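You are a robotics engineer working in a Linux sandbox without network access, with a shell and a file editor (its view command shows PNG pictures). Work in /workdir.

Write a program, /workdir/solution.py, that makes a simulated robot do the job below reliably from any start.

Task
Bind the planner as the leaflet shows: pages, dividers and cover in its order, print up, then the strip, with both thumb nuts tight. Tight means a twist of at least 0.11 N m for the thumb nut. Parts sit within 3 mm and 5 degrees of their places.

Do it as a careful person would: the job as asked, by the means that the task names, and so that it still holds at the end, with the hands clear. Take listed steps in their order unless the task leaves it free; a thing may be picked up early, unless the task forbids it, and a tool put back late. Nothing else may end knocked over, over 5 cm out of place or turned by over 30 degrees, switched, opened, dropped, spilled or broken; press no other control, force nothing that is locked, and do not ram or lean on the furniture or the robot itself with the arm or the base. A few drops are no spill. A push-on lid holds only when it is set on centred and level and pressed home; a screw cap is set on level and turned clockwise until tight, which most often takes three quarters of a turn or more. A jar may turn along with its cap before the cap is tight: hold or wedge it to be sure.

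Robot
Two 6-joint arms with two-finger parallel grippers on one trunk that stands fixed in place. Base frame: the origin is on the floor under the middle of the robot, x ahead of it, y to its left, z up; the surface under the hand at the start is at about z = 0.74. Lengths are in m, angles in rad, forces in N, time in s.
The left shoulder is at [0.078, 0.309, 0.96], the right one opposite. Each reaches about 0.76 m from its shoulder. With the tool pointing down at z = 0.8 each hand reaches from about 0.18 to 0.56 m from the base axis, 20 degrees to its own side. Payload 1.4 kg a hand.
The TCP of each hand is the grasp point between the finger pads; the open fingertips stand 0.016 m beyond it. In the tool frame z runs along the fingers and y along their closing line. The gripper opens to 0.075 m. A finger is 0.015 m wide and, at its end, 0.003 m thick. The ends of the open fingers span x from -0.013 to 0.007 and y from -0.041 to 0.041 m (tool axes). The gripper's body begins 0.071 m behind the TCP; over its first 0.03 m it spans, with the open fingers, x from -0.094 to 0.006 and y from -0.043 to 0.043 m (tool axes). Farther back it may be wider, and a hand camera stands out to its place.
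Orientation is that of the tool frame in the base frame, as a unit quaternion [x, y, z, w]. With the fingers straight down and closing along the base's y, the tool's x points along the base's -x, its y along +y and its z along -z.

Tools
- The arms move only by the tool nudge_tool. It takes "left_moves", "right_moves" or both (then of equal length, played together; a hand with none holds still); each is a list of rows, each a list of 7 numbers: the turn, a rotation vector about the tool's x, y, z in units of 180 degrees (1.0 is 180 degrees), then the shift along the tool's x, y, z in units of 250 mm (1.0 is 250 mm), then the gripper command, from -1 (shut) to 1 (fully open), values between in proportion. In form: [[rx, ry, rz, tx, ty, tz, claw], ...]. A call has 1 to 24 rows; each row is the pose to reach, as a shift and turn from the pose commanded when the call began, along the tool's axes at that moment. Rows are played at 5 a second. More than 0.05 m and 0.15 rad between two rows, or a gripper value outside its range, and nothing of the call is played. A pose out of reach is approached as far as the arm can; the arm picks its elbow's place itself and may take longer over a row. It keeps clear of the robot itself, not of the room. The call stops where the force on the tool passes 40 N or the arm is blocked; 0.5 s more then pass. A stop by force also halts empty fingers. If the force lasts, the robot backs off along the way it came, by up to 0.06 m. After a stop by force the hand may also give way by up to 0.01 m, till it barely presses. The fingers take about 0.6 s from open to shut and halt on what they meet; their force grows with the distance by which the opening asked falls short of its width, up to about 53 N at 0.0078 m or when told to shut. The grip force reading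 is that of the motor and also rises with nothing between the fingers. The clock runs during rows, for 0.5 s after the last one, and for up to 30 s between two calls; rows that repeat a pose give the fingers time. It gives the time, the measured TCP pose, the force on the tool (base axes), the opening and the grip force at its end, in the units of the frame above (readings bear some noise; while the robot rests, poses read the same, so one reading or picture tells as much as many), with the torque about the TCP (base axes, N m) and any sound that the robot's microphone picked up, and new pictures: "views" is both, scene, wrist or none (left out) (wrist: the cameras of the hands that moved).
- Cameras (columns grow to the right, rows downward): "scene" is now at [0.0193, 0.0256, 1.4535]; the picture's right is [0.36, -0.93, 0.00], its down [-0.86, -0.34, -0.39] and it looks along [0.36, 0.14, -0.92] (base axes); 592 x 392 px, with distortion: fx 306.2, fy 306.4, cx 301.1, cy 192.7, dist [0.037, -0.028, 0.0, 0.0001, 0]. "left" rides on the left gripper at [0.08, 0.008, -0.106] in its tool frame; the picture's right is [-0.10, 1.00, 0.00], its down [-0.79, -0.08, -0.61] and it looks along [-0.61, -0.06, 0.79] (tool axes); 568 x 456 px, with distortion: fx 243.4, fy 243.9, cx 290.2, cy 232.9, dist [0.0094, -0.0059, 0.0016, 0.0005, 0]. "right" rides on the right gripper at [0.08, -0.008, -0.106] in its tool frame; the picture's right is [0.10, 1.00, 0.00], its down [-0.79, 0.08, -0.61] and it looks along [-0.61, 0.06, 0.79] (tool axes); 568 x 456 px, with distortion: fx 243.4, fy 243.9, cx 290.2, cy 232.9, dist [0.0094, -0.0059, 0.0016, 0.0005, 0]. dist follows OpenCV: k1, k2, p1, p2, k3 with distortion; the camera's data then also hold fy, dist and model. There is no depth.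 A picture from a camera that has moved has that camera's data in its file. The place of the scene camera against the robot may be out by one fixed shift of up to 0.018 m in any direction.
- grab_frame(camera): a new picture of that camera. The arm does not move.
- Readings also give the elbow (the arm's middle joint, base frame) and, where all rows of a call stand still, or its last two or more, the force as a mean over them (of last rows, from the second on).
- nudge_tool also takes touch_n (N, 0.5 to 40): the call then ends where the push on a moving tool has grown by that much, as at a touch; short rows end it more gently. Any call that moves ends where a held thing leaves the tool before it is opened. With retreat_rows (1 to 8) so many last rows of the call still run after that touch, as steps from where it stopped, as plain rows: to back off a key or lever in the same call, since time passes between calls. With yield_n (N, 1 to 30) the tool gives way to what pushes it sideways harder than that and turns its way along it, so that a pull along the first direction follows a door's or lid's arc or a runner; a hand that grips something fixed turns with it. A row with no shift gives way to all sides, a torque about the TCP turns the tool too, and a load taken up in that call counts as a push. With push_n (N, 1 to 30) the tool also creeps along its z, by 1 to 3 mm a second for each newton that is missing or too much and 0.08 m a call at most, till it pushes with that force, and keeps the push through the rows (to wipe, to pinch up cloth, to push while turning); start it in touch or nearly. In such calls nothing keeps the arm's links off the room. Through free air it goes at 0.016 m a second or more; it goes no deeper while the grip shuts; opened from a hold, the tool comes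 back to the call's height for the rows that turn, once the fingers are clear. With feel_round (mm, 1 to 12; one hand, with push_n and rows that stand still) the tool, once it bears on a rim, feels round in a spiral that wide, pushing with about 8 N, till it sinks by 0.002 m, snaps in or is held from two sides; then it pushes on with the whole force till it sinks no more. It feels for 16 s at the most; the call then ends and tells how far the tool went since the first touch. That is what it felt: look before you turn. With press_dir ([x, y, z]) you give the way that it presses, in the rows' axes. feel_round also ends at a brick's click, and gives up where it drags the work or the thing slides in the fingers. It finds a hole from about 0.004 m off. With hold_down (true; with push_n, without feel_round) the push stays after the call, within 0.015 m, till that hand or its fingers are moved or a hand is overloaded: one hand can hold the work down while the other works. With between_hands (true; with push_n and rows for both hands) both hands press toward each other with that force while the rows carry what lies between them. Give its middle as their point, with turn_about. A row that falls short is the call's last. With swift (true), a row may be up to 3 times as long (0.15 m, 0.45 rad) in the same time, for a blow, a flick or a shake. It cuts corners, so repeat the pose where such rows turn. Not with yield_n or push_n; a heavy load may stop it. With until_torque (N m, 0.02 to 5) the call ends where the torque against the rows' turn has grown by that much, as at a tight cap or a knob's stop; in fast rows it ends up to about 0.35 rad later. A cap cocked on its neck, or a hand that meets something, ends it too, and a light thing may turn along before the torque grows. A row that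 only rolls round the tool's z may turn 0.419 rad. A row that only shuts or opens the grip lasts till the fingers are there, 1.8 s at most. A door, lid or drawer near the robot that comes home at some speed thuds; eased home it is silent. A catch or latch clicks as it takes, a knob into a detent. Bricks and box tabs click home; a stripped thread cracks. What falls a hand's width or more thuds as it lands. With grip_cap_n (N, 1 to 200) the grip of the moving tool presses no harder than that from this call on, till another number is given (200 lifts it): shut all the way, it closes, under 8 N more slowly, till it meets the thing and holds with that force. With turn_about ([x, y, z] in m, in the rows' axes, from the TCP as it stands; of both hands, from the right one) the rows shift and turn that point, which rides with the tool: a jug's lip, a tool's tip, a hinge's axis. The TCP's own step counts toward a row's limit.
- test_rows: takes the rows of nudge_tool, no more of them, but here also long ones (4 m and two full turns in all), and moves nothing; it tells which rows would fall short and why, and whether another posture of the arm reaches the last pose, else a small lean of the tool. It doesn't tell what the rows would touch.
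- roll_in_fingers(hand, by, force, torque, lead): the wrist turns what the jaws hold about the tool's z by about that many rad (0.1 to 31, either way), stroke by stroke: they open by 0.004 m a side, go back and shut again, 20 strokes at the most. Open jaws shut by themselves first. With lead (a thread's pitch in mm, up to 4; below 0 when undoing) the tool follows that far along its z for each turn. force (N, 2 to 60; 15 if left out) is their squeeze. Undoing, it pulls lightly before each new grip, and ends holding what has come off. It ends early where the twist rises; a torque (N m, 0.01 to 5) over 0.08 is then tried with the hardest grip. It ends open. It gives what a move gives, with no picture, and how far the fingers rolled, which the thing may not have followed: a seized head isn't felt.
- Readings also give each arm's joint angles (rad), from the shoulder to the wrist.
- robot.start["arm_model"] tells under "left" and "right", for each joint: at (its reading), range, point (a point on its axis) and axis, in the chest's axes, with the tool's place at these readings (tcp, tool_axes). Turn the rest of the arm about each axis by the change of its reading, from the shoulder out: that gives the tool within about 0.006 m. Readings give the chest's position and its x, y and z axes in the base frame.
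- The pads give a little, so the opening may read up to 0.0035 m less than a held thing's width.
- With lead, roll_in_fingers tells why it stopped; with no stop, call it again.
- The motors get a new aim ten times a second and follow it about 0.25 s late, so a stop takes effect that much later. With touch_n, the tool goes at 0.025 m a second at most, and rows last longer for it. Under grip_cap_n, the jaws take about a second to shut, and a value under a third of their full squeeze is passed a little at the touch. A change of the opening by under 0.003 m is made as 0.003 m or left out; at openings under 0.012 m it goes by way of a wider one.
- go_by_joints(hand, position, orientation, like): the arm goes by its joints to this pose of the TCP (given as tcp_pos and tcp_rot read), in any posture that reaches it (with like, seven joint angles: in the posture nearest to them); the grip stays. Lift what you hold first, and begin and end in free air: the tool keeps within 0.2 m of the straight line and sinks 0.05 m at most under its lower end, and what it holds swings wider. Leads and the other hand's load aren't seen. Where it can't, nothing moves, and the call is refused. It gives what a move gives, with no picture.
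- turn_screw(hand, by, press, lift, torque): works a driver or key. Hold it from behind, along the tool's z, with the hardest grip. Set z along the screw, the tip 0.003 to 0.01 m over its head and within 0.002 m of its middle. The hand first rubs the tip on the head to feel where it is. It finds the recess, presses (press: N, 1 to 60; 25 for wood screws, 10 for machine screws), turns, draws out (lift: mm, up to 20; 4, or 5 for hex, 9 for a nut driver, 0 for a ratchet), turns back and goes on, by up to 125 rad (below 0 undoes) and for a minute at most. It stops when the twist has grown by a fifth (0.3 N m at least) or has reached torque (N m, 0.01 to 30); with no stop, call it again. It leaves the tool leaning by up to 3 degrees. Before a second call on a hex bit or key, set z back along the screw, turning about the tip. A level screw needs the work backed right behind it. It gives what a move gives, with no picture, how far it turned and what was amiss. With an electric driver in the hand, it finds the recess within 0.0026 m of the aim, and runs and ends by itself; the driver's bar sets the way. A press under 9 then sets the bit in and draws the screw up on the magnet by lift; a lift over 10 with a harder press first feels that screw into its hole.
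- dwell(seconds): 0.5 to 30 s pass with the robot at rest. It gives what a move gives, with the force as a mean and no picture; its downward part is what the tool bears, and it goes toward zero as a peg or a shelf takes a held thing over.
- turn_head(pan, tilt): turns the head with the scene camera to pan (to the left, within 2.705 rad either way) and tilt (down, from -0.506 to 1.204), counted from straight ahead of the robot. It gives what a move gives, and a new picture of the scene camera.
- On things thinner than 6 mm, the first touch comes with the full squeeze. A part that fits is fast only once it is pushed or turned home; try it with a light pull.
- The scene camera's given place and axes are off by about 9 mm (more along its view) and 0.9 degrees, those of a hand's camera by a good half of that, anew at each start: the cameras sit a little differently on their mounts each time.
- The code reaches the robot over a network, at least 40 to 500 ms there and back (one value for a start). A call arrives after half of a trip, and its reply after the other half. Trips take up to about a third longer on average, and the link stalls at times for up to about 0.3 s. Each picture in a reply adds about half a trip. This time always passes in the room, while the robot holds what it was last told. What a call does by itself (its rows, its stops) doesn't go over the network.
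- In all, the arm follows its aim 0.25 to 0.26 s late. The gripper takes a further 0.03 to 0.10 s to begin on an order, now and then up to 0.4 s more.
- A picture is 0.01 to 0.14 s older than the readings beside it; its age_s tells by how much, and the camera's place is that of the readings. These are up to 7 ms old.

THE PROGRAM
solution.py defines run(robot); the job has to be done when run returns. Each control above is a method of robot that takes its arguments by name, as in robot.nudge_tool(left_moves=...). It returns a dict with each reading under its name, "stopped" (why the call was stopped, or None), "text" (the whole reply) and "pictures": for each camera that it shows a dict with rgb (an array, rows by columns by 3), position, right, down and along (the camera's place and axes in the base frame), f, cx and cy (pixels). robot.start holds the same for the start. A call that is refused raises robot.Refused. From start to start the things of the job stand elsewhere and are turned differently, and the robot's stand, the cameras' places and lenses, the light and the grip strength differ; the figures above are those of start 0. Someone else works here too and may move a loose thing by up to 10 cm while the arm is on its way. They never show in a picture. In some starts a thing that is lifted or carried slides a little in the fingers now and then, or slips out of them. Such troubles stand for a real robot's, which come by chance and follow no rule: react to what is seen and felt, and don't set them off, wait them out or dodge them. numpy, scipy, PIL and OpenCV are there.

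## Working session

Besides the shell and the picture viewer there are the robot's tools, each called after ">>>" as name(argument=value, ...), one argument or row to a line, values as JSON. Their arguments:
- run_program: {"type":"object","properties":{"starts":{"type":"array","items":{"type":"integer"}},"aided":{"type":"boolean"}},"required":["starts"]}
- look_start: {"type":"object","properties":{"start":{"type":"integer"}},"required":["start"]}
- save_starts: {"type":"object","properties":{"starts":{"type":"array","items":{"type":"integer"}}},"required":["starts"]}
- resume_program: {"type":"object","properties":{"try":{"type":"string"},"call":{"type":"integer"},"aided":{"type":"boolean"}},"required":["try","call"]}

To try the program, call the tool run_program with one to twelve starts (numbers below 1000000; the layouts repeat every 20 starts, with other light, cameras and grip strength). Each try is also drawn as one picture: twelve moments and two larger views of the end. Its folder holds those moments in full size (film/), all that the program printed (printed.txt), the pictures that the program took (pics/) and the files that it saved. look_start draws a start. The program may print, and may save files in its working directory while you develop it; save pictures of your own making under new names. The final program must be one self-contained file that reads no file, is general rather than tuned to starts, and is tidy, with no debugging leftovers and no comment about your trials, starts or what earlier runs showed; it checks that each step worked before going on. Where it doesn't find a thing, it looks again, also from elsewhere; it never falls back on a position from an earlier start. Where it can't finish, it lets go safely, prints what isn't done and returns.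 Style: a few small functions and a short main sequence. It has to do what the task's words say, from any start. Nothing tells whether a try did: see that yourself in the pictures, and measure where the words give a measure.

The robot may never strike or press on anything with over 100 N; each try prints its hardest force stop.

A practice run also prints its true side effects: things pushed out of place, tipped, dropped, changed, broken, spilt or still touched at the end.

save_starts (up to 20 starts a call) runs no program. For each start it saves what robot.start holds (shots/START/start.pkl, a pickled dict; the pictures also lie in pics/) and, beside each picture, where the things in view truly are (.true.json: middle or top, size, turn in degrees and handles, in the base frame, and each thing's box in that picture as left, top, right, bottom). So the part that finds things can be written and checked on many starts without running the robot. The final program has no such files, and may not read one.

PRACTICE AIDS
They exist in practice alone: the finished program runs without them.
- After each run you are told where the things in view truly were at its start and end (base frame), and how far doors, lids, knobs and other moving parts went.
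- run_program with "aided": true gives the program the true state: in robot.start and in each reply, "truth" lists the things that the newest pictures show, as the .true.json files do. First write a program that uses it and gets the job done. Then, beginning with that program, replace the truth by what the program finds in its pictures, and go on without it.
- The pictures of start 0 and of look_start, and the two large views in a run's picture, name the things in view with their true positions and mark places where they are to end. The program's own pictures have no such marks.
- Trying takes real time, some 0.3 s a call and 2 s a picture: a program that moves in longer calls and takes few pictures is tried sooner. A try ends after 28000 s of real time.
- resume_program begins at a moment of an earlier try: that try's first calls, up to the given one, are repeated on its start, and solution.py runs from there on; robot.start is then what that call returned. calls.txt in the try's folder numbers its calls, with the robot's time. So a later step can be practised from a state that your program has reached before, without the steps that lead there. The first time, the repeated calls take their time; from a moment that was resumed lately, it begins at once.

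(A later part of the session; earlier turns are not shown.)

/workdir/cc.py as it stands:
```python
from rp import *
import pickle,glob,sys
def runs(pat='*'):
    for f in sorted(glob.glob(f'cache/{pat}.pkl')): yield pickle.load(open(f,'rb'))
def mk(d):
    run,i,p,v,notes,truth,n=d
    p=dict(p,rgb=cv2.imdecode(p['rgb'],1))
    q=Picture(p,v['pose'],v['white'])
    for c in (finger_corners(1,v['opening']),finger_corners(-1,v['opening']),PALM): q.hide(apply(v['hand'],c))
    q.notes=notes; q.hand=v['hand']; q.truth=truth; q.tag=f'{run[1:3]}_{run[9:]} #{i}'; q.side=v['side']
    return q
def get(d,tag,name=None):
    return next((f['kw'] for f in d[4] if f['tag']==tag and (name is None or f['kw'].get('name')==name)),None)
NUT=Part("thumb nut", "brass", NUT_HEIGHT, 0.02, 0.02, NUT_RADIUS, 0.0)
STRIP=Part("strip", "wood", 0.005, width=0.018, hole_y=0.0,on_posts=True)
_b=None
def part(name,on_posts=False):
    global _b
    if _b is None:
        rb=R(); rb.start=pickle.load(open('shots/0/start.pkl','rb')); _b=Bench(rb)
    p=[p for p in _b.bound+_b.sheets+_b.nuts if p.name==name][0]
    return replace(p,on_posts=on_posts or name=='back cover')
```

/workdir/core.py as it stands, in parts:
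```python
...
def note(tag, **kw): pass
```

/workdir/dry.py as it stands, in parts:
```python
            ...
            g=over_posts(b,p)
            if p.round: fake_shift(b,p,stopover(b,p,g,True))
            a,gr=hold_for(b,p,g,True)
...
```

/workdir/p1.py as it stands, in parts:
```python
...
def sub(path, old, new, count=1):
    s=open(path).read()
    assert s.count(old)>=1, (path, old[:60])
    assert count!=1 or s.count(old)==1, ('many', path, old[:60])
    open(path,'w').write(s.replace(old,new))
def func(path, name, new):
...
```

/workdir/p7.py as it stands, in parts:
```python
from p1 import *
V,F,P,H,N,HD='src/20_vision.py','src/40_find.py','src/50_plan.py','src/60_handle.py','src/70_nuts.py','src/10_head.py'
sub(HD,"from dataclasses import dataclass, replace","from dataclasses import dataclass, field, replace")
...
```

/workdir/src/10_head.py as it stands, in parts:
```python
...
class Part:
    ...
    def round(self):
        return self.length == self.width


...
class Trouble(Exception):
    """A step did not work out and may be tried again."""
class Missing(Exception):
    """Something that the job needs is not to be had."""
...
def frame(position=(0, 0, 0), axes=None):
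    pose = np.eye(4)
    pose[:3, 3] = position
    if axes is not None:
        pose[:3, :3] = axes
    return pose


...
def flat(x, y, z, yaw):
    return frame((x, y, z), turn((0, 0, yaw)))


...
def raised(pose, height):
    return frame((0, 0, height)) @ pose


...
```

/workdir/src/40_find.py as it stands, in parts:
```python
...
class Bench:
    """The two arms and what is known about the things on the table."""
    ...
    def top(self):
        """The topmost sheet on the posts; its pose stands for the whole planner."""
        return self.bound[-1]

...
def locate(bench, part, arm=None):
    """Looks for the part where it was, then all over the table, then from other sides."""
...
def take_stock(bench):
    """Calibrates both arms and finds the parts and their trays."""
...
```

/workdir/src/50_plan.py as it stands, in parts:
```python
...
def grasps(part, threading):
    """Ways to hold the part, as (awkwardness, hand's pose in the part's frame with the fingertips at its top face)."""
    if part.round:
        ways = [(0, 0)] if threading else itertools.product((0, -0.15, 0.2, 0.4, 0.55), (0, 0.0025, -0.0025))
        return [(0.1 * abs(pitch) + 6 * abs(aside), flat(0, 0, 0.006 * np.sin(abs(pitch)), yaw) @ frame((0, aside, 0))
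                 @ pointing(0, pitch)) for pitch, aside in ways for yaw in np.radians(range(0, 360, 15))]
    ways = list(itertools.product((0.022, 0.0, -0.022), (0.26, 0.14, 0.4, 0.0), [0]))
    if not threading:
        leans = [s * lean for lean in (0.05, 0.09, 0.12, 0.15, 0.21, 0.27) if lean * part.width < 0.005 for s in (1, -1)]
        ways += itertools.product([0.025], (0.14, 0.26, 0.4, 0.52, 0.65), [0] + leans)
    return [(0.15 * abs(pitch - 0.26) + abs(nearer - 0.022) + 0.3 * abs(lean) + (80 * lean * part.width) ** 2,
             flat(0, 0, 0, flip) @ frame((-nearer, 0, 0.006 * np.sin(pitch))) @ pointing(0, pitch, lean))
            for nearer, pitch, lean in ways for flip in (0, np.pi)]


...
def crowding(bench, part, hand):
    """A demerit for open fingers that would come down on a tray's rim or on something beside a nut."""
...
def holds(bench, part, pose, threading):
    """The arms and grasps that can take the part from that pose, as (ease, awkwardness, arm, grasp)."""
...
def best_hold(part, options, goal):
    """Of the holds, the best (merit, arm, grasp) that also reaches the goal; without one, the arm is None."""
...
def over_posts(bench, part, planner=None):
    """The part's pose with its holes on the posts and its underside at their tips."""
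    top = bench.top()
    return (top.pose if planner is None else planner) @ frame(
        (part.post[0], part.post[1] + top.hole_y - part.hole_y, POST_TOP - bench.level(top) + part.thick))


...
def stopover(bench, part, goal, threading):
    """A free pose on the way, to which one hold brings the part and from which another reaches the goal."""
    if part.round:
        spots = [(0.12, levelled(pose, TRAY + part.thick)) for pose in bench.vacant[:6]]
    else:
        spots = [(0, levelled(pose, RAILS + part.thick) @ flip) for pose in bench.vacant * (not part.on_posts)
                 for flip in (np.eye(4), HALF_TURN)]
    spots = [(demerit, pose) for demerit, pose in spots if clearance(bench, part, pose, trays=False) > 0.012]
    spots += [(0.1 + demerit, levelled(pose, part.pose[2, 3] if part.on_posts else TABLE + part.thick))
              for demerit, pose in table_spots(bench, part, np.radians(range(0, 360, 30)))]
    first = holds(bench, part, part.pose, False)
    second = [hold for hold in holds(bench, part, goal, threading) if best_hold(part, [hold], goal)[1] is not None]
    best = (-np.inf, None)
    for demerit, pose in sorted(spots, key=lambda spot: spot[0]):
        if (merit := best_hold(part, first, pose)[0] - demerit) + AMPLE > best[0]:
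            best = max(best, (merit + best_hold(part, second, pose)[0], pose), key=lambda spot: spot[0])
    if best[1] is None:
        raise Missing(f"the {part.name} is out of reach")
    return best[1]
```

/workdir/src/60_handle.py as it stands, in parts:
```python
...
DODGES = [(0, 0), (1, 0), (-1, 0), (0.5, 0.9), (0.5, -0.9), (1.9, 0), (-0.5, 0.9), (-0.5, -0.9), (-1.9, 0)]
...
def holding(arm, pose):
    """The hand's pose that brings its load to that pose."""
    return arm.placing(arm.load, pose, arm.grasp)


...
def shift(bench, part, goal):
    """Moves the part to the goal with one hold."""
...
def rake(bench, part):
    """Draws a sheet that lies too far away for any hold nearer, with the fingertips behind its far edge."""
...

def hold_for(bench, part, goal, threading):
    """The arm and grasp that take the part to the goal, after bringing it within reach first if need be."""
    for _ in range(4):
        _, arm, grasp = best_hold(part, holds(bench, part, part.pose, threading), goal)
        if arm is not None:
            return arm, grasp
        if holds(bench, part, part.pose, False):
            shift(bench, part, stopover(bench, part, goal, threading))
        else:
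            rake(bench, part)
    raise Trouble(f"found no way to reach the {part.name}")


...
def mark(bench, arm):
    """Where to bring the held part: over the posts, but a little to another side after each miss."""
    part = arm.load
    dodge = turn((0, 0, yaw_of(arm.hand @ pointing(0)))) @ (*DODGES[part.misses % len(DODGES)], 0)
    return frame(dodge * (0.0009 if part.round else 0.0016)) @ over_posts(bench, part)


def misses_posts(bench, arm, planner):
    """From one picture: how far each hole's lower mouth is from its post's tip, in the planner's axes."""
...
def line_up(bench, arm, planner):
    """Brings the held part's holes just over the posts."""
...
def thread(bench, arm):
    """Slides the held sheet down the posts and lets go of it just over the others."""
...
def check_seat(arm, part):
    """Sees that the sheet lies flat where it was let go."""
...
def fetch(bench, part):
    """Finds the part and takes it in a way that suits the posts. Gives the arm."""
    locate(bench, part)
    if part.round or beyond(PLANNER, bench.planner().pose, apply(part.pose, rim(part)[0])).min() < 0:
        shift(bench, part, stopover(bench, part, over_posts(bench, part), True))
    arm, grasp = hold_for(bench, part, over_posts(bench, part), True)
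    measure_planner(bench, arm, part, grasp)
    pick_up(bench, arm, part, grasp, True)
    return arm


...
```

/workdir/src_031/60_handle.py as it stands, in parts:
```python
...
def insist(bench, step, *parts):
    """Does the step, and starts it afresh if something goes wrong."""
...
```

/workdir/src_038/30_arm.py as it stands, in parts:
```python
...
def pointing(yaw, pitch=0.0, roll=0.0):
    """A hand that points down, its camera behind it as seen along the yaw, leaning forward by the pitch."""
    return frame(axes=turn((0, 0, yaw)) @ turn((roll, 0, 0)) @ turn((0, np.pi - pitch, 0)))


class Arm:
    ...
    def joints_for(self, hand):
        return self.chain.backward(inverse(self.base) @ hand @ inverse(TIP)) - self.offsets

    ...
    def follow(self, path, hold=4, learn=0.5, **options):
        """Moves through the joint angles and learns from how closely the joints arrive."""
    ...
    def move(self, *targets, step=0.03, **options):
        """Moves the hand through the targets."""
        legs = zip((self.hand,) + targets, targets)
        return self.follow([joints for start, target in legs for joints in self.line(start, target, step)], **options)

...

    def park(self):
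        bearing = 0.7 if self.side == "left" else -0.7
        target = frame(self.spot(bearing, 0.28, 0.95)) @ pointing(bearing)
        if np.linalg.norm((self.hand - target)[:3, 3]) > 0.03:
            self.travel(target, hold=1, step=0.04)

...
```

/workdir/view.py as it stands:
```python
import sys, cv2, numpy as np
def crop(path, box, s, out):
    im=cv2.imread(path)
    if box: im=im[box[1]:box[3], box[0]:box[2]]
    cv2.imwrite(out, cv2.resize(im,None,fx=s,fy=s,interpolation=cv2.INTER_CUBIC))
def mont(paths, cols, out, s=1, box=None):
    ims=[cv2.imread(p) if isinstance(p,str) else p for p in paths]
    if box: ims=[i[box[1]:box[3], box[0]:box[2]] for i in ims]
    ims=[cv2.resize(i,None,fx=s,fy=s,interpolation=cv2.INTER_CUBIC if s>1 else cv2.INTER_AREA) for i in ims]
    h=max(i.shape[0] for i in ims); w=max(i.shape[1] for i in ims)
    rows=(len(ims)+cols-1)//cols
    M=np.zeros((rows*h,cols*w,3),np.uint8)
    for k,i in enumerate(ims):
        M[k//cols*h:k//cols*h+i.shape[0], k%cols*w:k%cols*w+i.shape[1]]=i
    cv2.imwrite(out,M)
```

```bash
cd /workdir; cat > p8.py <<'EOF'
from p1 import *
V,F,P,H,N,HD,AR='src/20_vision.py','src/40_find.py','src/50_plan.py','src/60_handle.py','src/70_nuts.py','src/10_head.py','src/30_arm.py'
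sub(P,'''    if best[1] is None:
        raise Missing(f"the {part.name} is out of reach")
''','')
sub(P,"from which another reaches the goal.","from which another reaches the goal; or None.")
sub(P,"itertools.product((0, -0.15, 0.2, 0.4, 0.55), (0, 0.0025, -0.0025))","itertools.product((0, -0.15, 0.2, 0.4, 0.55, 0.65), (0, 0.0025, -0.0025))")
sub(P,'''        return [(0.1 * abs(pitch) + 6 * abs(aside), flat(0, 0, 0.006 * np.sin(abs(pitch)), yaw) @ frame((0, aside, 0))
                 @ pointing(0, pitch)) for pitch, aside in ways for yaw in np.radians(range(0, 360, 15))]
''','''        return [(0.1 * abs(pitch) + 0.1 * (pitch > 0.6) + 6 * abs(aside),
                 flat(0, 0, 0, yaw) @ frame((0, aside, 0.006 * np.sin(abs(pitch)))) @ pointing(0, pitch))
                for pitch, aside in ways for yaw in np.radians(range(0, 360, 15))]
''')
func(H,'hold_for','''
def bring_nearer(bench, part, goal, threading):
    """Moves the part to a place from which it is easier to take it to the goal."""
    spot = stopover(bench, part, goal, threading)
    if spot is None:
        rake(bench, part)
    else:
        shift(bench, part, spot)


def hold_for(bench, part, goal, threading):
    """The arm and grasp that take the part to the goal, after bringing it within reach first if need be."""
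    for _ in range(5):
        _, arm, grasp = best_hold(part, holds(bench, part, part.pose, threading), goal)
        if arm is not None:
            return arm, grasp
        bring_nearer(bench, part, goal, threading)
    raise Trouble(f"found no way to reach the {part.name}")
''')
sub(H,"shift(bench, part, stopover(bench, part, over_posts(bench, part), True))","bring_nearer(bench, part, over_posts(bench, part), True)")
sub(AR,'''    def park(self):''','''    def jiggle(self, target):
        """Goes to the target while the wrist swings the hand a little to all sides."""
        start, end = self.joints - self.slack, self.joints_for(target)
        swings = [(0, 0, 0, 0.006 * np.cos(a), 0.0085 * np.sin(a), 0.01 * np.sin(0.8 * a)) for a in 2.75 * np.arange(9)]
        return self.follow([*np.linspace(start, end, 18) + np.repeat(swings, 2, 0), end], learn=0)

    def park(self):''')
EOF
python3 p8.py; cat > e15.py <<'EOF'
def trials(bench, arm, n):
    part, planner = arm.load, bench.top().pose
    out = []
    for k in range(n):
        DODGES[0] = (0.85 * np.cos(2.4 * k), 0.85 * np.sin(2.4 * k)); part.misses = 0
        line_up(bench, arm, planner)
        z = lambda: misses_posts(bench, arm, planner)[:, 2] * 1e3
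        if k % 2:
            arm.jiggle(raised(arm.hand, -0.009)); out.append('J%s' % z().round(1))
        else:
            arm.move(raised(arm.hand, -0.009), step=0.005, learn=0); a = z(); s = 'P%s' % a.round(1)
            if a.max() > -3:
                arm.move(holding(arm, raised(mark(bench, arm), -0.0015)), hold=1)
                arm.jiggle(holding(arm, raised(mark(bench, arm), -0.0065))); s += '>%s' % z().round(1)
            out.append(s)
        arm.move(raised(arm.hand, 0.018), step=0.008, hold=1)
    DODGES[0] = (0, 0); part.misses = 0
    print(part.name, arm.side, ' '.join(out))
def stress(bench, part, n):
    arm = fetch(bench, part)
    trials(bench, arm, n)
    thread(bench, arm); check_seat(arm, part); part.on_posts = True; bench.bound.append(part)
def far(bench, part):
    locate(bench, part)
    hold_for(bench, part, over_posts(bench, part), True); print(part.name, 'ok', part.pose[:3, 3])
def nutshift(bench, part):
    locate(bench, part)
    bring_nearer(bench, part, over_posts(bench, part), True); print(part.name, 'ok', part.pose[:3, 3])
def run(robot):
    bench = Bench(robot)
    take_stock(bench)
    insist(bench, settle_planner)
    note('state', bench=bench)
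    for part, n in ((bench.sheets[0], 6), (bench.sheets[1], 10)):
        insist(bench, stress, part, n)
        note('state', bench=bench)
    for nut in bench.nuts:
        _, _, arm, grasp = holds(bench, nut, nut.pose, False)[0]
        if crowding(bench, nut, raised(nut.pose, -0.01) @ grasp) > 0.015: insist(bench, nutshift, nut)
    cover = bench.sheets[6]
    if not holds(bench, cover, cover.pose, False): insist(bench, far, cover)
    elif bench.sheets[7].pose is not None: insist(bench, stress, bench.sheets[7], 8)
    for arm in bench.arms: arm.park()
EOF
sed -i 's/fake_shift(b,p,stopover(b,p,g,True))/bring_nearer(b,p,g,True)/' dry.py; python3 build.py e15.py; python3 dry.py 3 4 16| sed 's/np.float64//g'
```

```text
 3 r.25>W(.42 .07 0) l.25 r.25 l.25 r.25 l.25 r.25 RAKE[(-.08), (-.08), (.21), .25]RAKE[(-.08), (.13), .25, .25]l.15 r.25>r.24 l.25>l.25 [35, 11] r.19>l.18 [35, 11] 
 4 l.25>l.25>W(.43 .27 0) l.25 l.25 l.25 l.25 l.25 l.25 l.06>l.07 l.23>l.25 r.25>l.25 [35, 11] l.25>l.25 [35, 11] 
16 l.25>W(.36 .20 75) l.25 r.20 l.25 l.25 l.25 l.25 l.25 r.25>l.25 l.19>l.25 [35, 11] r.23>l.25 [35, 11] 
```

>>> run_program(
  starts=[21,23,24,28],
  aided=true,
)

```text
start 21: the program ran to its end; ended at 1993 s after 861 calls; force stops 0; side effects: none; picture: runs/039_start21/film.png
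truly, at the start (base frame, m): planner back cover middle [0.516, 0.165, 0.764], turned 130.0 degrees; green page block middle [0.419, 0.425, 0.756], turned 4.0 degrees; green divider middle [0.412, -0.222, 0.753], turned 1.0 degrees; yellow page block middle [0.425, 0.337, 0.756], turned 4.0 degrees; yellow divider middle [0.408, -0.046, 0.753], turned 1.0 degrees; pink page block middle [0.413, 0.513, 0.756], turned 4.0 degrees; pink divider middle [0.41, -0.134, 0.753], turned 1.0 degrees; planner front cover middle [0.569, 0.435, 0.753], turned -86.0 degrees; binding strip middle [0.558, -0.181, 0.754], turned -89.0 degrees; thumb nut middle [0.35, 0.032, 0.747], turned -173.0 degrees; thumb nut middle [0.522, -0.031, 0.751], turned -66.0 degrees; brown divider tray middle [0.462, -0.133, 0.746], turned -89.0 degrees; grey page tray middle [0.474, 0.429, 0.746], turned -86.0 degrees
truly, at the end (base frame, m): planner back cover middle [0.348, 0.11, 0.764], turned 68.0 degrees; green page block middle [0.348, 0.11, 0.747], turned 68.0 degrees; green divider middle [0.351, 0.115, 0.752], turned 68.0 degrees; yellow page block middle [0.425, 0.337, 0.756], turned 4.0 degrees; yellow divider middle [0.41, -0.06, 0.753], turned 3.0 degrees; pink page block middle [0.413, 0.513, 0.756], turned 4.0 degrees; pink divider middle [0.415, -0.148, 0.753], turned 3.0 degrees; planner front cover middle [0.569, 0.435, 0.753], turned -86.0 degrees; binding strip middle [0.331, 0.117, 0.755], turned -112.0 degrees; thumb nut middle [0.437, 0.091, 0.747], turned -90.0 degrees; thumb nut middle [0.524, -0.043, 0.751], turned -64.0 degrees; grey page tray middle [0.474, 0.429, 0.746], turned -86.0 degrees; brown divider tray middle [0.468, -0.146, 0.746], turned -87.0 degrees
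truly, parts that move: four-sticker case catch turns from 0 (shut) to 80 (open) degrees: -0 at the start, -0 to -0 on the way, -0 at the end; lilac notebook cover turns from 0 (shut) to 185 (open) degrees: -0 at the start, -0 to -0 on the way, -0 at the end
green pages left P[ 0.1 -0.4]>[ 0.4 -0.4] J[-7.  -7.7] P[ 0.1 -0.5]>[ 0.1 -0.6] J[ 0.1 -0.6] P[ 0.1 -0.5]>[ 0.4 -0.8] J[-0.2 -0.8]
green divider right P[-9.  -7.5] J[-11.4 -11.5] P[-0.6  3.4]>[-14.6 -20.7] J[-25.1 -11.4] P[-38.9 -31. ] J[-33.3 -25.2] P[-11.6   2.8]>[-35.3 -27.9] J[-38.1 -31.4] P[-34.4 -31.8] J[-35.6 -28.3]
Trying again: could not seat the green divider.
Trying again: could not make out the green pages.
green divider left P[-1.1 -2. ]>[-7.2 -7. ] J[-5.9 -6.1] P[-8.1 -9.4] J[-8.6 -8.6] P[-1.2 -2.2]>[-0.9 -1.5] J[-8.7 -7.4] P[-1.6 -2.7]>[-7.5 -7.5] J[-1.5 -2.2] P[-1.5 -2.4]>[-0.9 -2.2] J[-7.2 -6.9]
Trying again: could not get the fingers round the thumb nut.
Trying again: could not get the fingers round the thumb nut.
Trying again: could not get the fingers round the thumb nut.
thumb nut ok [0.4397 0.0896 0.7555]
strip right P[-3.1 -1.1]>[-2.9 -1. ] J[-7.5 -7.9] P[-3.1 -1.1]>[-3.1 -1. ] J[-11.3 -11.7] P[-7.6 -7.9] J[ -8.8 -10.1] P[-3.5 -1.3]>[-8.  -7.7] J[-3.4 -1.6]
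calls 861 cpu 339

start 23: the program ran to its end; ended at 1155 s after 444 calls; force stops 0; side effects: none; picture: runs/039_start23/film.png
truly, at the start (base frame, m): planner back cover middle [0.481, 0.076, 0.764], turned 77.0 degrees; green page block middle [0.463, 0.368, 0.756], turned 3.0 degrees; green divider middle [0.448, -0.263, 0.753], turned 0.0 degrees; yellow page block middle [0.467, 0.28, 0.756], turned 3.0 degrees; yellow divider middle [0.448, -0.087, 0.753], turned 0.0 degrees; pink page block middle [0.458, 0.456, 0.756], turned 3.0 degrees; pink divider middle [0.448, -0.175, 0.753], turned 0.0 degrees; planner front cover middle [0.612, 0.376, 0.753], turned -87.0 degrees; binding strip middle [0.595, -0.225, 0.754], turned -90.0 degrees; thumb nut middle [0.402, -0.018, 0.747], turned 18.0 degrees; thumb nut middle [0.593, -0.019, 0.747], turned -19.0 degrees; brown divider tray middle [0.5, -0.175, 0.746], turned -90.0 degrees; grey page tray middle [0.518, 0.371, 0.746], turned -87.0 degrees
truly, at the end (base frame, m): planner back cover middle [0.417, 0.07, 0.764], turned -3.0 degrees; green page block middle [0.418, 0.07, 0.747], turned -3.0 degrees; green divider middle [0.423, 0.069, 0.752], turned -3.0 degrees; yellow page block middle [0.467, 0.28, 0.756], turned 3.0 degrees; yellow divider middle [0.46, -0.074, 0.753], turned 0.0 degrees; pink page block middle [0.458, 0.456, 0.756], turned 3.0 degrees; pink divider middle [0.46, -0.162, 0.753], turned 0.0 degrees; planner front cover middle [0.612, 0.376, 0.753], turned -87.0 degrees; binding strip middle [0.606, -0.213, 0.754], turned -91.0 degrees; thumb nut middle [0.403, -0.011, 0.747], turned 22.0 degrees; thumb nut middle [0.608, -0.013, 0.747],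 turned -16.0 degrees; brown divider tray middle [0.512, -0.162, 0.746], turned -90.0 degrees; planner leaflet middle [0.843, 0.101, 0.873], turned -81.0 degrees; grey page tray middle [0.518, 0.371, 0.746], turned -87.0 degrees; four-sticker case catch middle [0.911, -0.097, 1.053], turned to -0.0 degrees (shut 0.0, open 80.0); lilac notebook middle [0.964, -0.236, 0.753], turned -6.0 degrees
truly, parts that move: four-sticker case catch turns from 0 (shut) to 80 (open) degrees: -0 at the start, -0 to -0 on the way, -0 at the end; lilac notebook cover turns from 0 (shut) to 185 (open) degrees: -0 at the start, -0 to -0 on the way, -0 at the end
Trying again: lost hold of the back cover.
green pages left P[-1.4 -1.1]>[-1.  -1.1] J[-7.9 -8.2] P[-1.2 -1.1]>[-1.1 -1.3] J[-1.  -1.2] P[-6.5 -7. ] J[-8.1 -9.1]
green divider right P[-0.9 -1.3]>[-1.  -1.3] J[-8.4 -8.7] P[-6.8 -6.6] J[-9.4 -9.9] P[-8.7 -9. ] J[-1.2 -1.6] P[-1.2 -1.6]>[-0.8 -1.3] J[-9.5 -9.7] P[-1.4 -1.9]>[0.5 0.3] J[ -9.2 -10.1]
Trying again: could not get the fingers round the thumb nut.
Trying again: lost hold of the thumb nut.
Trying again: could not make out the thumb nut.
Trying again: lost hold of the thumb nut.
Trying again: could not make out the thumb nut.
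Trying again: could not make out the thumb nut.
run:1687 > insist:1551 Missing('a step failed again and again')
calls 444 cpu 179

start 24: the program ran to its end; ended at 1286 s after 633 calls; force stops 0; side effects: none; picture: runs/039_start24/film.png
truly, at the start (base frame, m): planner back cover middle [0.454, 0.276, 0.764], turned -169.0 degrees; green page block middle [0.461, 0.568, 0.756], turned -8.0 degrees; green divider middle [0.458, -0.051, 0.753], turned 0.0 degrees; yellow page block middle [0.449, 0.481, 0.756], turned -8.0 degrees; yellow divider middle [0.458, 0.125, 0.753], turned 0.0 degrees; pink page block middle [0.474, 0.655, 0.756], turned -8.0 degrees; pink divider middle [0.458, 0.037, 0.753], turned 0.0 degrees; planner front cover middle [0.61, 0.547, 0.753], turned -98.0 degrees; binding strip middle [0.605, -0.013, 0.754], turned -90.0 degrees; thumb nut middle [0.533, -0.17, 0.747], turned 173.0 degrees; thumb nut middle [0.572, 0.162, 0.751], turned -19.0 degrees; grey page tray middle [0.516, 0.56, 0.746], turned -98.0 degrees; brown divider tray middle [0.51, 0.037, 0.746], turned -90.0 degrees
truly, at the end (base frame, m): planner back cover middle [0.417, 0.284, 0.764], turned -2.0 degrees; green page block middle [0.418, 0.283, 0.747], turned -2.0 degrees; green divider middle [0.423, 0.284, 0.752], turned -2.0 degrees; yellow page block middle [0.449, 0.481, 0.756], turned -8.0 degrees; yellow divider middle [0.458, 0.124, 0.753], turned 0.0 degrees; pink page block middle [0.474, 0.655, 0.756], turned -8.0 degrees; pink divider middle [0.458, 0.036, 0.753], turned 0.0 degrees; planner front cover middle [0.577, 0.306, 0.741], turned 120.0 degrees; binding strip middle [0.605, -0.014, 0.754], turned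 -90.0 degrees; thumb nut middle [0.533, -0.17, 0.747], turned 173.0 degrees; thumb nut middle [0.423, 0.366, 0.747], turned 37.0 degrees; grey page tray middle [0.516, 0.56, 0.746], turned -98.0 degrees
green pages left P[-0.7 -0.8]>[-0.6 -0.8] J[-8.6 -9.4] P[-0.5 -0.7]>[-0.3 -0.7] J[-0.4 -0.6] P[-0.5 -0.8]>[ 0.1 -0.3] J[-0.1 -0.7]
Trying again: could not get the green pages on the posts.
green pages left P[-0.5 -0.8]>[-0.7 -1.1] J[-0.3 -0.8] P[-0.5 -1. ]>[ -4.9 -11.8] J[-0.5 -1. ] P[-7.5 -7.8] J[-0.8 -1.1]
green divider left P[-2.  -2.4]>[-2.  -2.6] J[-8.4 -7.9] P[-1.5 -2. ]>[-8.5 -9.2] J[-8.8 -9.4] P[-6.5 -6.6] J[-1.9 -2.5] P[-1.9 -2.3]>[-7.5 -7.5] J[-8.1 -8.7] P[-1.6 -2.2]>[-1.6 -2.3] J[-7.1 -7.5]
thumb nut ok [0.4245 0.3609 0.7552]
front cover ok [0.58   0.2994 0.7422]
calls 633 cpu 213

start 28: the program ran to its end; ended at 1741 s after 791 calls; force stops 0; side effects: none; picture: runs/039_start28/film.png
truly, at the start (base frame, m): planner back cover middle [0.447, 0.192, 0.764], turned 45.0 degrees; green page block middle [0.355, 0.478, 0.756], turned 2.0 degrees; green divider middle [0.342, -0.154, 0.753], turned -3.0 degrees; yellow page block middle [0.357, 0.39, 0.756], turned 2.0 degrees; yellow divider middle [0.351, 0.022, 0.753], turned -3.0 degrees; pink page block middle [0.352, 0.566, 0.756], turned 2.0 degrees; pink divider middle [0.346, -0.066, 0.753], turned -3.0 degrees; planner front cover middle [0.505, 0.483, 0.753], turned -88.0 degrees; binding strip middle [0.491, -0.123, 0.754], turned -93.0 degrees; thumb nut middle [0.53, -0.024, 0.751], turned 24.0 degrees; thumb nut middle [0.47, -0.011, 0.751], turned 73.0 degrees; grey page tray middle [0.41, 0.48, 0.746], turned -88.0 degrees; brown divider tray middle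 [0.399, -0.069, 0.746], turned -93.0 degrees
truly, at the end (base frame, m): planner back cover middle [0.308, 0.212, 0.764], turned -103.0 degrees; green page block middle [0.309, 0.212, 0.747], turned -103.0 degrees; green divider middle [0.307, 0.206, 0.752], turned -103.0 degrees; yellow page block middle [0.357, 0.392, 0.756], turned 2.0 degrees; yellow divider middle [0.351, 0.022, 0.753], turned -3.0 degrees; pink page block middle [0.352, 0.568, 0.756], turned 2.0 degrees; pink divider middle [0.346, -0.066, 0.753], turned -3.0 degrees; planner front cover middle [0.504, 0.484, 0.753], turned -88.0 degrees; binding strip middle [0.326, 0.208, 0.755], turned 77.0 degrees; thumb nut middle [0.41, 0.143, 0.747], turned -31.0 degrees; thumb nut middle [0.469, -0.011, 0.751], turned 73.0 degrees; grey page tray middle [0.409, 0.482, 0.746], turned -88.0 degrees
truly, parts that move: pink notebook cover turns from 0 (shut) to 185 (open) degrees: -0 at the start, -0 to -0 on the way, -0 at the end; lilac notebook cover turns from 0 (shut) to 185 (open) degrees: -0 at the start, -0 to -0 on the way, -0 at the end
green pages left P[-1.4 -0.9]>[-1.3 -1.2] J[-8.1 -8.5] P[-1.7 -1.3]>[-9.4 -1.4] J[-8.7 -8.8] P[-7.4 -6.6] J[ -4.5 -16.2]
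Trying again: could not get the green pages on the posts.
green pages left P[-7. -7.] J[-7.8 -7.5] P[-1.3 -0.9]>[-1.6 -1.1] J[-1.5 -1.1] P[-1.5 -1. ]>[-6.2 -2.3] J[-1.3 -1.2]
Trying again: could not get the green pages on the posts.
green pages left P[-6.9 -6. ] J[-1.7 -0.9] P[ -1.3 -14.2]>[-6.7 -7.1] J[-1.2 -1. ] P[-6.5 -6.2] J[-1.8 -1.6]
green divider left P[-6.  -5.7] J[-1.8 -1.5] P[-6.6 -6.3] J[-7.8 -7. ] P[-7.7 -6.4] J[-1.7 -1.9] P[-2.1 -1.7]>[-2.  -1.9] J[-2.2 -1.9] P[-6.5 -6.2] J[-2.2 -1.9]
thumb nut ok [0.4111 0.1423 0.7556]
strip left P[-6.8 -6.7] J[-8.8 -7.5] P[-6.5 -6.4] J[-7.6 -6.9] P[-7.8 -7.7] J[-8.3 -8.5] P[-6.3 -5.9] J[-2.2 -1.4]
calls 791 cpu 278
```

```bash
cd /workdir; python3 tr.py 039_start21 0 9999 grasp trouble gripped inspect | grep -A60 -m1 "inspect thumb" | head -42 | cut -c1-150; echo; python3 tr.py 039_start23 0 9999 grasp trouble gripped inspect | grep -A60 -m1 "inspect thumb" | cut -c1-150;  python3 tr.py 039_start24 0 9999 grasp trouble gripped inspect rake | tail -16 | cut -c1-150
```

```text
648#235 inspect thumb nut left hint=(355 42 14.8 0d) found=(333 3 15.4 -0d)
650#236 inspect thumb nut left hint=(333 3 15.4 -0d) found=(333 4 16.9 -0d)
657#239 grasp thumb nut miss=-0.7 0.2 -2.6 depth=0.0105
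659#240 grasp thumb nut miss=-1.1 -0.2 -1.9 depth=0.0105
661#241 grasp thumb nut miss=-1.1 -0.5 -1.8 depth=0.0105
663#242 grasp thumb nut miss=-0.9 -0.6 -2.1 depth=0.0105
665#243 grasp thumb nut miss=-0.4 -0.5 -3.2 depth=0.0105
667#244 grasp thumb nut miss=-0.6 -1.0 -2.4 depth=0.0105
667#244 trouble could not get the fingers round the thumb nut
671#245 inspect thumb nut left hint=(331 4 13.2 -0d) found=(333 4 15.9 0d)
678#248 grasp thumb nut miss=-1.4 -0.4 -2.1 depth=0.0105
680#249 grasp thumb nut miss=-1.1 -0.2 -2.9 depth=0.0105
682#250 grasp thumb nut miss=-1.2 -0.6 -2.6 depth=0.0105
684#251 grasp thumb nut miss=-1.0 -0.6 -3.1 depth=0.0105
686#252 grasp thumb nut miss=-0.9 -0.9 -3.2 depth=0.0105
688#253 grasp thumb nut miss=-0.7 -1.2 -3.4 depth=0.0105
688#253 trouble could not get the fingers round the thumb nut
693#254 inspect thumb nut left hint=(330 4 14.1 0d) found=(333 4 16.8 -0d)
699#257 grasp thumb nut miss=-0.5 -0.1 -2.0 depth=0.0105
701#258 grasp thumb nut miss=-0.3 -0.1 -2.1 depth=0.0105
703#259 grasp thumb nut miss=-0.3 -0.4 -2.0 depth=0.0105
705#260 grasp thumb nut miss=-0.2 -0.6 -2.2 depth=0.0105
707#261 grasp thumb nut miss=-0.8 -1.2 -1.2 depth=0.0105
709#262 grasp thumb nut miss=-0.5 -1.4 -1.9 depth=0.0105
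709#262 trouble could not get the fingers round the thumb nut
713#263 inspect thumb nut left hint=(331 4 12.3 -0d) found=(333 4 16.7 0d)
719#266 grasp thumb nut miss=-0.1 0.7 -8.9 depth=0.0105
720#266 gripped thumb nut opening=0.0192
727#267 inspect thumb nut left hint=(438 90 13.5 0d) found=(440 90 15.5 -0d)
730#268 inspect strip right hint=(561 -173 16.8 90d) found=(570 -185 18.4 93d)
742#273 grasp strip miss=0.6 0.1 -4.8 depth=0.006
743#273 gripped strip opening=0.0174

358#133 inspect thumb nut right hint=(594 -14 15.3 -0d) found=(593 -15 16.1 -0d)
364#136 grasp thumb nut miss=1.0 1.3 -3.8 depth=0.0105
366#137 grasp thumb nut miss=1.2 1.3 -3.8 depth=0.0105
368#138 grasp thumb nut miss=7.9 3.5 -3.8 depth=0.0105
371#139 grasp thumb nut miss=3.1 0.7 -3.7 depth=0.0105
373#140 grasp thumb nut miss=3.8 0.7 -3.4 depth=0.0105
375#141 grasp thumb nut miss=6.6 2.5 -3.6 depth=0.0105
376#141 trouble could not get the fingers round the thumb nut
380#142 inspect thumb nut right hint=(590 -17 14.1 -0d) found=(594 -15 15.6 0d)
386#145 grasp thumb nut miss=2.4 0.7 -3.4 depth=0.0105
388#146 grasp thumb nut miss=2.9 0.9 -3.6 depth=0.0105
390#147 grasp thumb nut miss=8.2 3.3 -3.0 depth=0.0105
393#148 grasp thumb nut miss=-0.7 0.6 -4.1 depth=0.0105
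395#149 grasp thumb nut miss=3.8 -1.9 -7.8 depth=0.0105
396#149 gripped thumb nut opening=0.0233
396#149 trouble lost hold of the thumb nut
400#150 inspect thumb nut right hint=(592 -17 14.2 -0d) found=(597 -14 16.4 0d) (534 -74 16.4 0d)
406#153 grasp thumb nut miss=3.1 1.3 -6.4 depth=0.0105
409#154 trouble could not make out the thumb nut
413#155 inspect thumb nut right hint=(594 -17 16.7 0d) found=(598 -13 16.0 0d) (534 -74 15.8 0d)
419#158 grasp thumb nut miss=2.9 1.1 -9.0 depth=0.0105
420#158 gripped thumb nut opening=0.0114
420#158 trouble lost hold of the thumb nut
424#159 inspect thumb nut right hint=(600 -19 17.2 -0d) found=(609 -9 16.4 0d) (534 -71 15.5 0d)
430#162 grasp thumb nut miss=2.7 1.6 -6.7 depth=0.0105
432#163 trouble could not make out the thumb nut
436#164 inspect thumb nut right hint=(605 -13 17.1 0d) found=(610 -9 16.2 0d)
442#167 trouble could not make out the thumb nut
271#99 gripped green pages opening=0.0555
399#145 inspect green divider right hint=(454 -45 11.8 1d) found=(453 -43 14.6 1d)
412#150 grasp green divider miss=1.3 -0.9 -5.5 depth=0.006
413#150 gripped green divider opening=0.0552
587#213 inspect thumb nut left hint=(576 176 16.1 -0d) found=(577 155 15.6 0d)
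593#216 grasp thumb nut miss=1.0 -0.9 -9.6 depth=0.0105
594#216 gripped thumb nut opening=0.0189
601#217 inspect thumb nut left hint=(424 361 13.5 0d) found=(425 361 15.2 -0d)
603#218 inspect front cover left hint=(611 545 15.0 -98d) found=(612 545 16.0 -98d)
603#218 rake way=(0.03, 0.72) ease=0.148
611#221 inspect front cover left hint=(611 544 14.7 -98d) found=(592 547 15.6 -98d)
617#224 grasp front cover miss=-2.8 6.3 6.5 depth=0.006
620#225 grasp front cover miss=-2.6 6.7 0.6 depth=0.006
623#226 grasp front cover miss=-0.7 2.7 -5.8 depth=0.006
625#226 gripped front cover opening=0.0554
632#227 inspect front cover left hint=(574 301 2.0 120d) found=(580 299 2.2 121d)
```

```bash
cd /workdir; cat pv.py | head -20; rm -f v/b.png; python3 pv.py 039_start21:236,239,248,266 039_start23:136,149,154,158,163 2>&1 | tail -2
```

```text
# python3 pv.py RUN:idx RUN:idx ... -> v/b.png
import sys,lg
from view import mont
ims=[]; cache={}
for a in sys.argv[1:]:
    run,idx=a.split(':')
    if run not in cache: cache[run]=lg.pics(lg.load(run,False)[1])
    for i in idx.split(','): t,c,p=cache[run][int(i)]; ims.append(lg.lab(f'{run} #{i} {c}',p))
mont(ims,4 if len(ims)>6 else 3,'v/b.png',.75 if len(ims)>6 else 1)
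```

View /workdir/v/b.png

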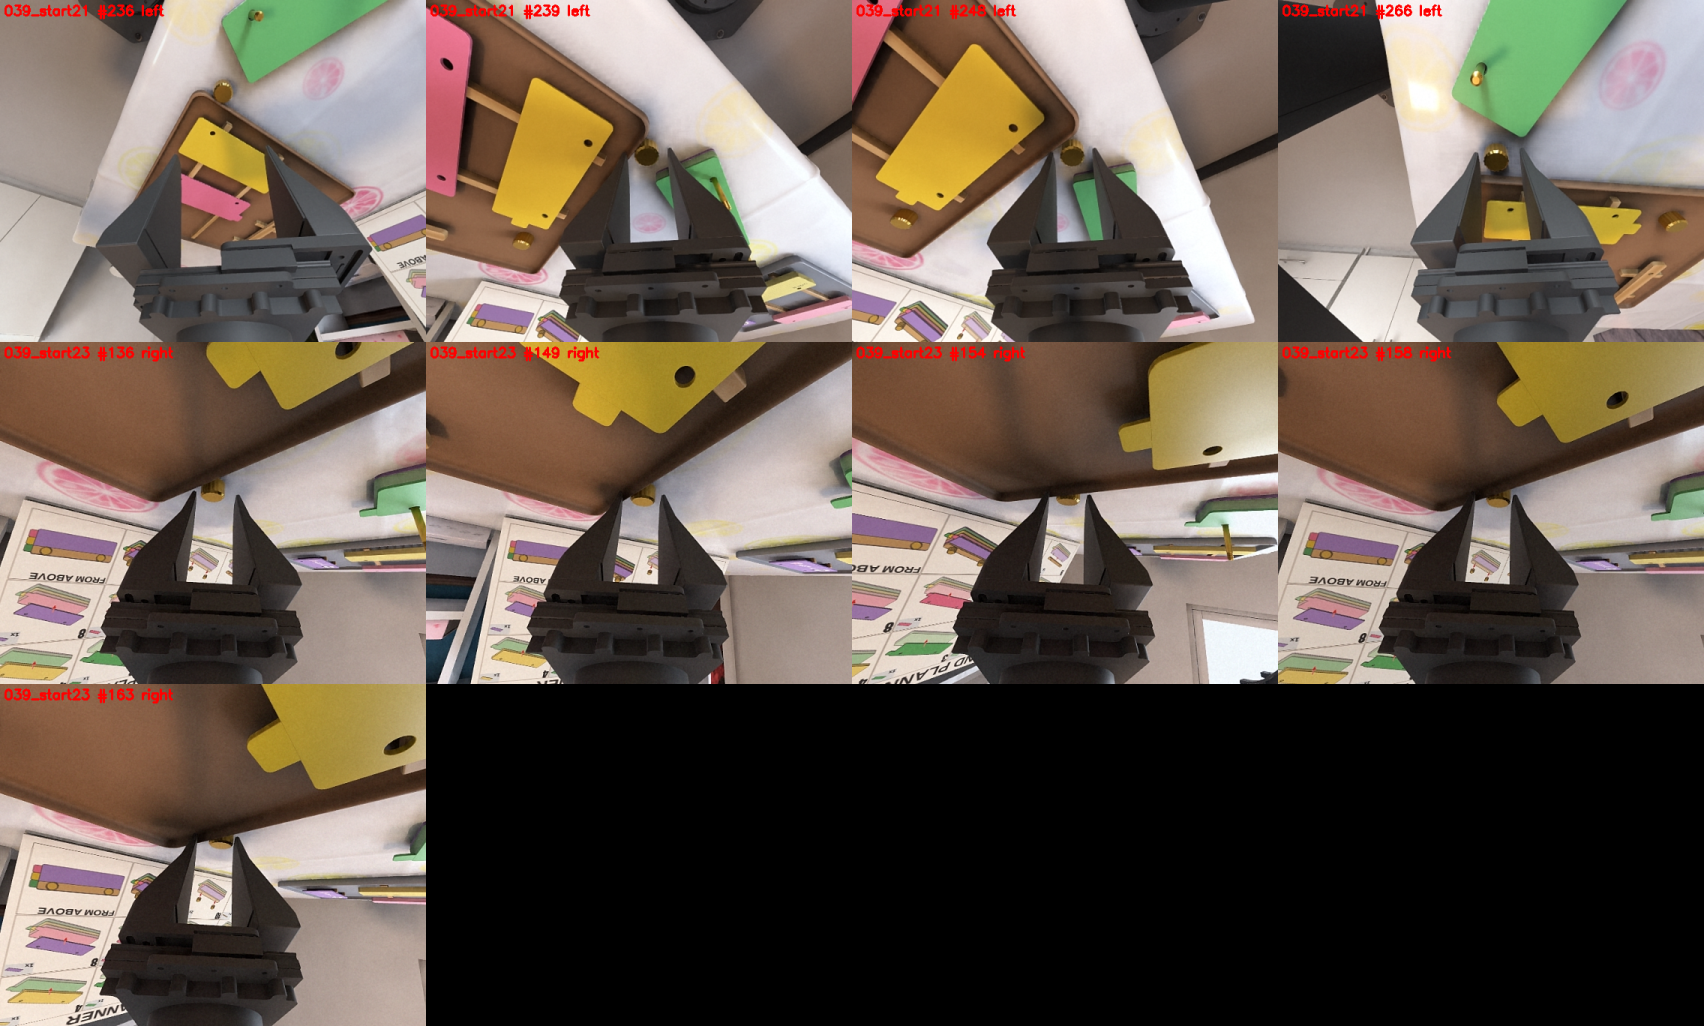

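```bash
cd /workdir; python3 tr.py 039_start21 0 9999 misses load gripped trouble seat | grep -A62 -m1 "gripped green div" | cut -c1-130 | sed 's/green divider//; s/misses misses=/m /' | paste - - 
```

```text
209#80 gripped  opening=0.0553	212#81 load  share=0.86 slip=0.8 0.1 -0.4 6.2 -5.7 -2.5
212#81 m -2.2 0.8 16.3 -2.2 0.3 16.7	215#82 load  share=0.833 slip=0.0 0.0 0.1 -0.6 -1.3 0.6
215#82 m 0.2 0.4 2.8 0.2 0.5 2.9	217#83 load  share=0.855 slip=0.0 0.0 0.5 -2.8 -19.8 -0.7
217#83 m -1.4 0.3 -9.0 -1.4 0.3 -7.5	220#84 load  share=0.888 slip=-0.0 -0.0 -0.1 0.5 1.6 -0.2
220#84 m -0.1 -1.1 15.3 -0.1 -1.1 14.5	223#85 load  share=0.862 slip=0.1 -0.0 0.6 2.5 -21.7 0.2
223#85 m -1.8 1.0 -1.0 -1.8 1.3 0.7	226#86 load  share=0.882 slip=-0.0 -0.0 0.0 1.8 -1.2 0.4
226#86 m -0.5 1.0 2.0 -0.5 0.9 1.9	229#87 load  share=0.849 slip=-0.0 -0.0 0.1 0.9 -4.4 -0.2
229#87 m 0.9 -0.2 2.2 0.9 -0.1 3.1	231#88 load  share=0.861 slip=0.0 -0.0 -0.1 -2.5 0.8 -0.7
231#88 m -2.1 -0.9 -11.4 -2.1 -0.8 -11.5	234#89 load  share=0.842 slip=-0.1 0.0 0.0 -0.8 1.3 -0.0
234#89 m 0.1 1.6 16.6 0.1 1.6 16.3	237#90 load  share=0.887 slip=0.0 -0.0 0.7 7.4 -27.2 0.9
237#90 m -1.7 -1.1 -1.1 -1.7 -0.8 1.0	240#91 load  share=0.834 slip=-0.0 0.1 0.3 -10.7 -14.2 -0.6
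240#91 m -1.3 1.3 -5.0 -1.3 1.5 -4.5	243#92 load  share=0.887 slip=-0.0 -0.0 0.9 5.5 -35.5 0.5
243#92 m -1.0 -0.2 1.4 -1.0 0.1 4.5	245#93 load  share=0.867 slip=-0.0 0.0 0.0 -2.5 0.7 -0.2
245#93 m 0.2 -0.9 -0.6 0.2 -0.6 3.4	248#94 load  share=0.853 slip=-0.8 -0.1 -0.8 3.5 26.1 -2.4
248#94 m -10.0 1.9 -14.6 -10.2 1.9 -20.7	251#95 load  share=0.9 slip=0.4 -0.0 1.7 -0.8 -65.8 -0.3
251#95 m -0.1 -0.2 21.9 -0.3 -0.2 28.8	254#96 load  share=0.907 slip=-0.0 -0.0 0.2 7.4 1.2 0.9
254#96 m -8.4 1.0 -0.2 -8.4 1.1 1.4	257#97 load  share=0.901 slip=0.0 0.0 0.8 5.0 -23.8 -0.4
257#97 m -13.6 2.4 -20.4 -13.6 2.4 -20.1	260#98 load  share=0.587 slip=-0.3 0.7 4.6 90.2 -298.0 27.1
260#98 m -11.1 0.5 -9.9 -16.4 2.2 22.7	263#99 load  share=0.9 slip=-0.2 -0.6 4.9 -23.0 -99.8 -13.2
263#99 m -69.2 5.7 -25.2 -70.8 4.7 -7.1	266#100 load  share=0.982 slip=0.1 -0.0 -0.6 -13.3 32.9 -1.6
266#100 m -74.4 7.6 -34.1 -75.1 7.0 -22.1	269#101 load  share=0.93 slip=-0.1 0.0 -0.0 -6.6 10.3 -0.3
269#101 m -84.6 8.4 -37.0 -84.8 8.1 -31.2	272#102 load  share=0.887 slip=-0.0 -0.0 -0.1 7.5 0.7 0.3
272#102 m -70.5 6.9 -26.7 -71.2 7.7 -14.3	274#103 load  share=0.896 slip=-0.0 -0.0 -0.0 -2.4 -0.9 0.4
274#103 m -69.3 6.2 -25.1 -70.2 7.4 -11.4	277#104 load  share=0.947 slip=0.0 0.1 0.1 -4.7 0.3 -0.2
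277#104 m -65.3 6.8 -17.1 -66.4 7.0 -2.1	280#105 load  share=0.957 slip=-0.0 0.0 -0.2 0.1 -3.1 1.2
280#105 m -94.5 8.7 -36.9 -94.5 8.9 -35.8	283#106 load  share=0.932 slip=0.0 -0.0 0.1 -2.8 9.2 -1.9
283#106 m -85.1 9.3 -32.7 -85.2 8.8 -28.2	286#107 load  share=0.913 slip=0.0 -0.0 0.0 8.0 -2.4 0.8
286#107 m -72.1 6.3 -31.9 -72.7 6.1 -20.6	289#108 load  share=0.891 slip=0.0 0.1 0.1 -4.0 10.5 -1.6
289#108 m -72.7 6.2 -33.8 -73.1 6.3 -24.5	292#109 load  share=0.893 slip=0.1 0.0 -0.6 -16.6 4.1 0.8
292#109 m -71.8 7.7 -34.1 -72.2 7.6 -25.1	295#110 load  share=0.909 slip=-0.1 0.0 0.1 0.7 -0.9 0.1
295#110 m -71.4 7.3 -31.3 -71.9 7.5 -21.2	298#111 load  share=0.892 slip=0.0 0.0 -0.0 -3.1 -0.1 0.7
298#111 m -72.0 8.4 -33.2 -72.4 8.6 -23.6	Traceback (most recent call last):
  File "/workdir/tr.py", line 29, in <module>
    trace(sys.argv[1],*nums,tags=tags)
    ~~~~~^^^^^^^^^^^^^^^^^^^^^^^^^^^^^
  File "/workdir/tr.py", line 26, in trace
    print(f'{n}#{npic-1}',e['tag'],' '.join(fmt(k,v) for k,v in e['kw'].items())+extra)
    ~~~~~^^^^^^^^^^^^^^^^^^^^^^^^^^^^^^^^^^^^^^^^^^^^^^^^^^^^^^^^^^^^^^^^^^^^^^^^^^^^^^
BrokenPipeError: [Errno 32] Broken pipe
```

```bash
cd /workdir; cat > t68.py <<'EOF'
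from cc import *
rows=[]
for D in runs('03[78]*'):
    prev=None
    for k,d in enumerate(D):
        ms,ld=get(d,'misses'),get(d,'load')
        if not ms or ld['name']=='thumb nut': prev=None; continue
        m=ms['misses']*1e3; v=d[3]; r=np.hypot(v['hand'][0,3]-.078,v['hand'][1,3]-(.309 if v['side']=='left' else -.309))
        if prev is not None and prev[:,2].min()>8: rows.append((r,m[:,2].mean(),np.linalg.norm(m[:,:2],axis=1).max(),abs(ld['slip'][4])*1e3))
        prev=m
A=np.array(rows)
for a,b in ((0,.27),(.27,.32),(.32,.37),(.37,.45),(.45,.5),(.5,.53),(.53,.56),(.56,.7)):
    s=(A[:,0]>=a)&(A[:,0]<b); print(a,b,s.sum(),np.percentile(A[s,1],[0,10,50,90,100]).round(1),np.percentile(A[s,2],[50,90]).round(1),np.percentile(A[s,3],[50,90,100]).round(1))
EOF
python3 t68.py
```

```text
0 0.27 25 [0.8 1.  2.  3.  3.4] [1.1 1.6] [0.7 3.7 5.7]
0.27 0.32 100 [-1.4  0.9  1.9  2.8  5.1] [0.9 2. ] [ 1.   3.4 35. ]
0.32 0.37 49 [0.3 0.7 2.  2.9 3.4] [0.9 1.5] [ 0.6  2.4 14.4]
0.37 0.45 8 [0.7 1.3 2.2 2.5 2.5] [1.  1.7] [1.  2.4 3.3]
0.45 0.5 22 [-4.7 -0.1  1.1  2.8  4.1] [1.2 2.2] [0.9 2.1 5.3]
0.5 0.53 7 [-1.4 -0.2  1.4  2.9  3.2] [1.4 1.9] [0.8 2.8 3.4]
0.53 0.56 10 [-0.3 -0.2  1.7  3.1  3.7] [0.9 1.5] [ 1.5  6.4 16. ]
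0.56 0.7 9 [-2.8 -2.3  1.3  5.8  6.1] [2.7 4.4] [ 2.1 15.5 23.3]
```

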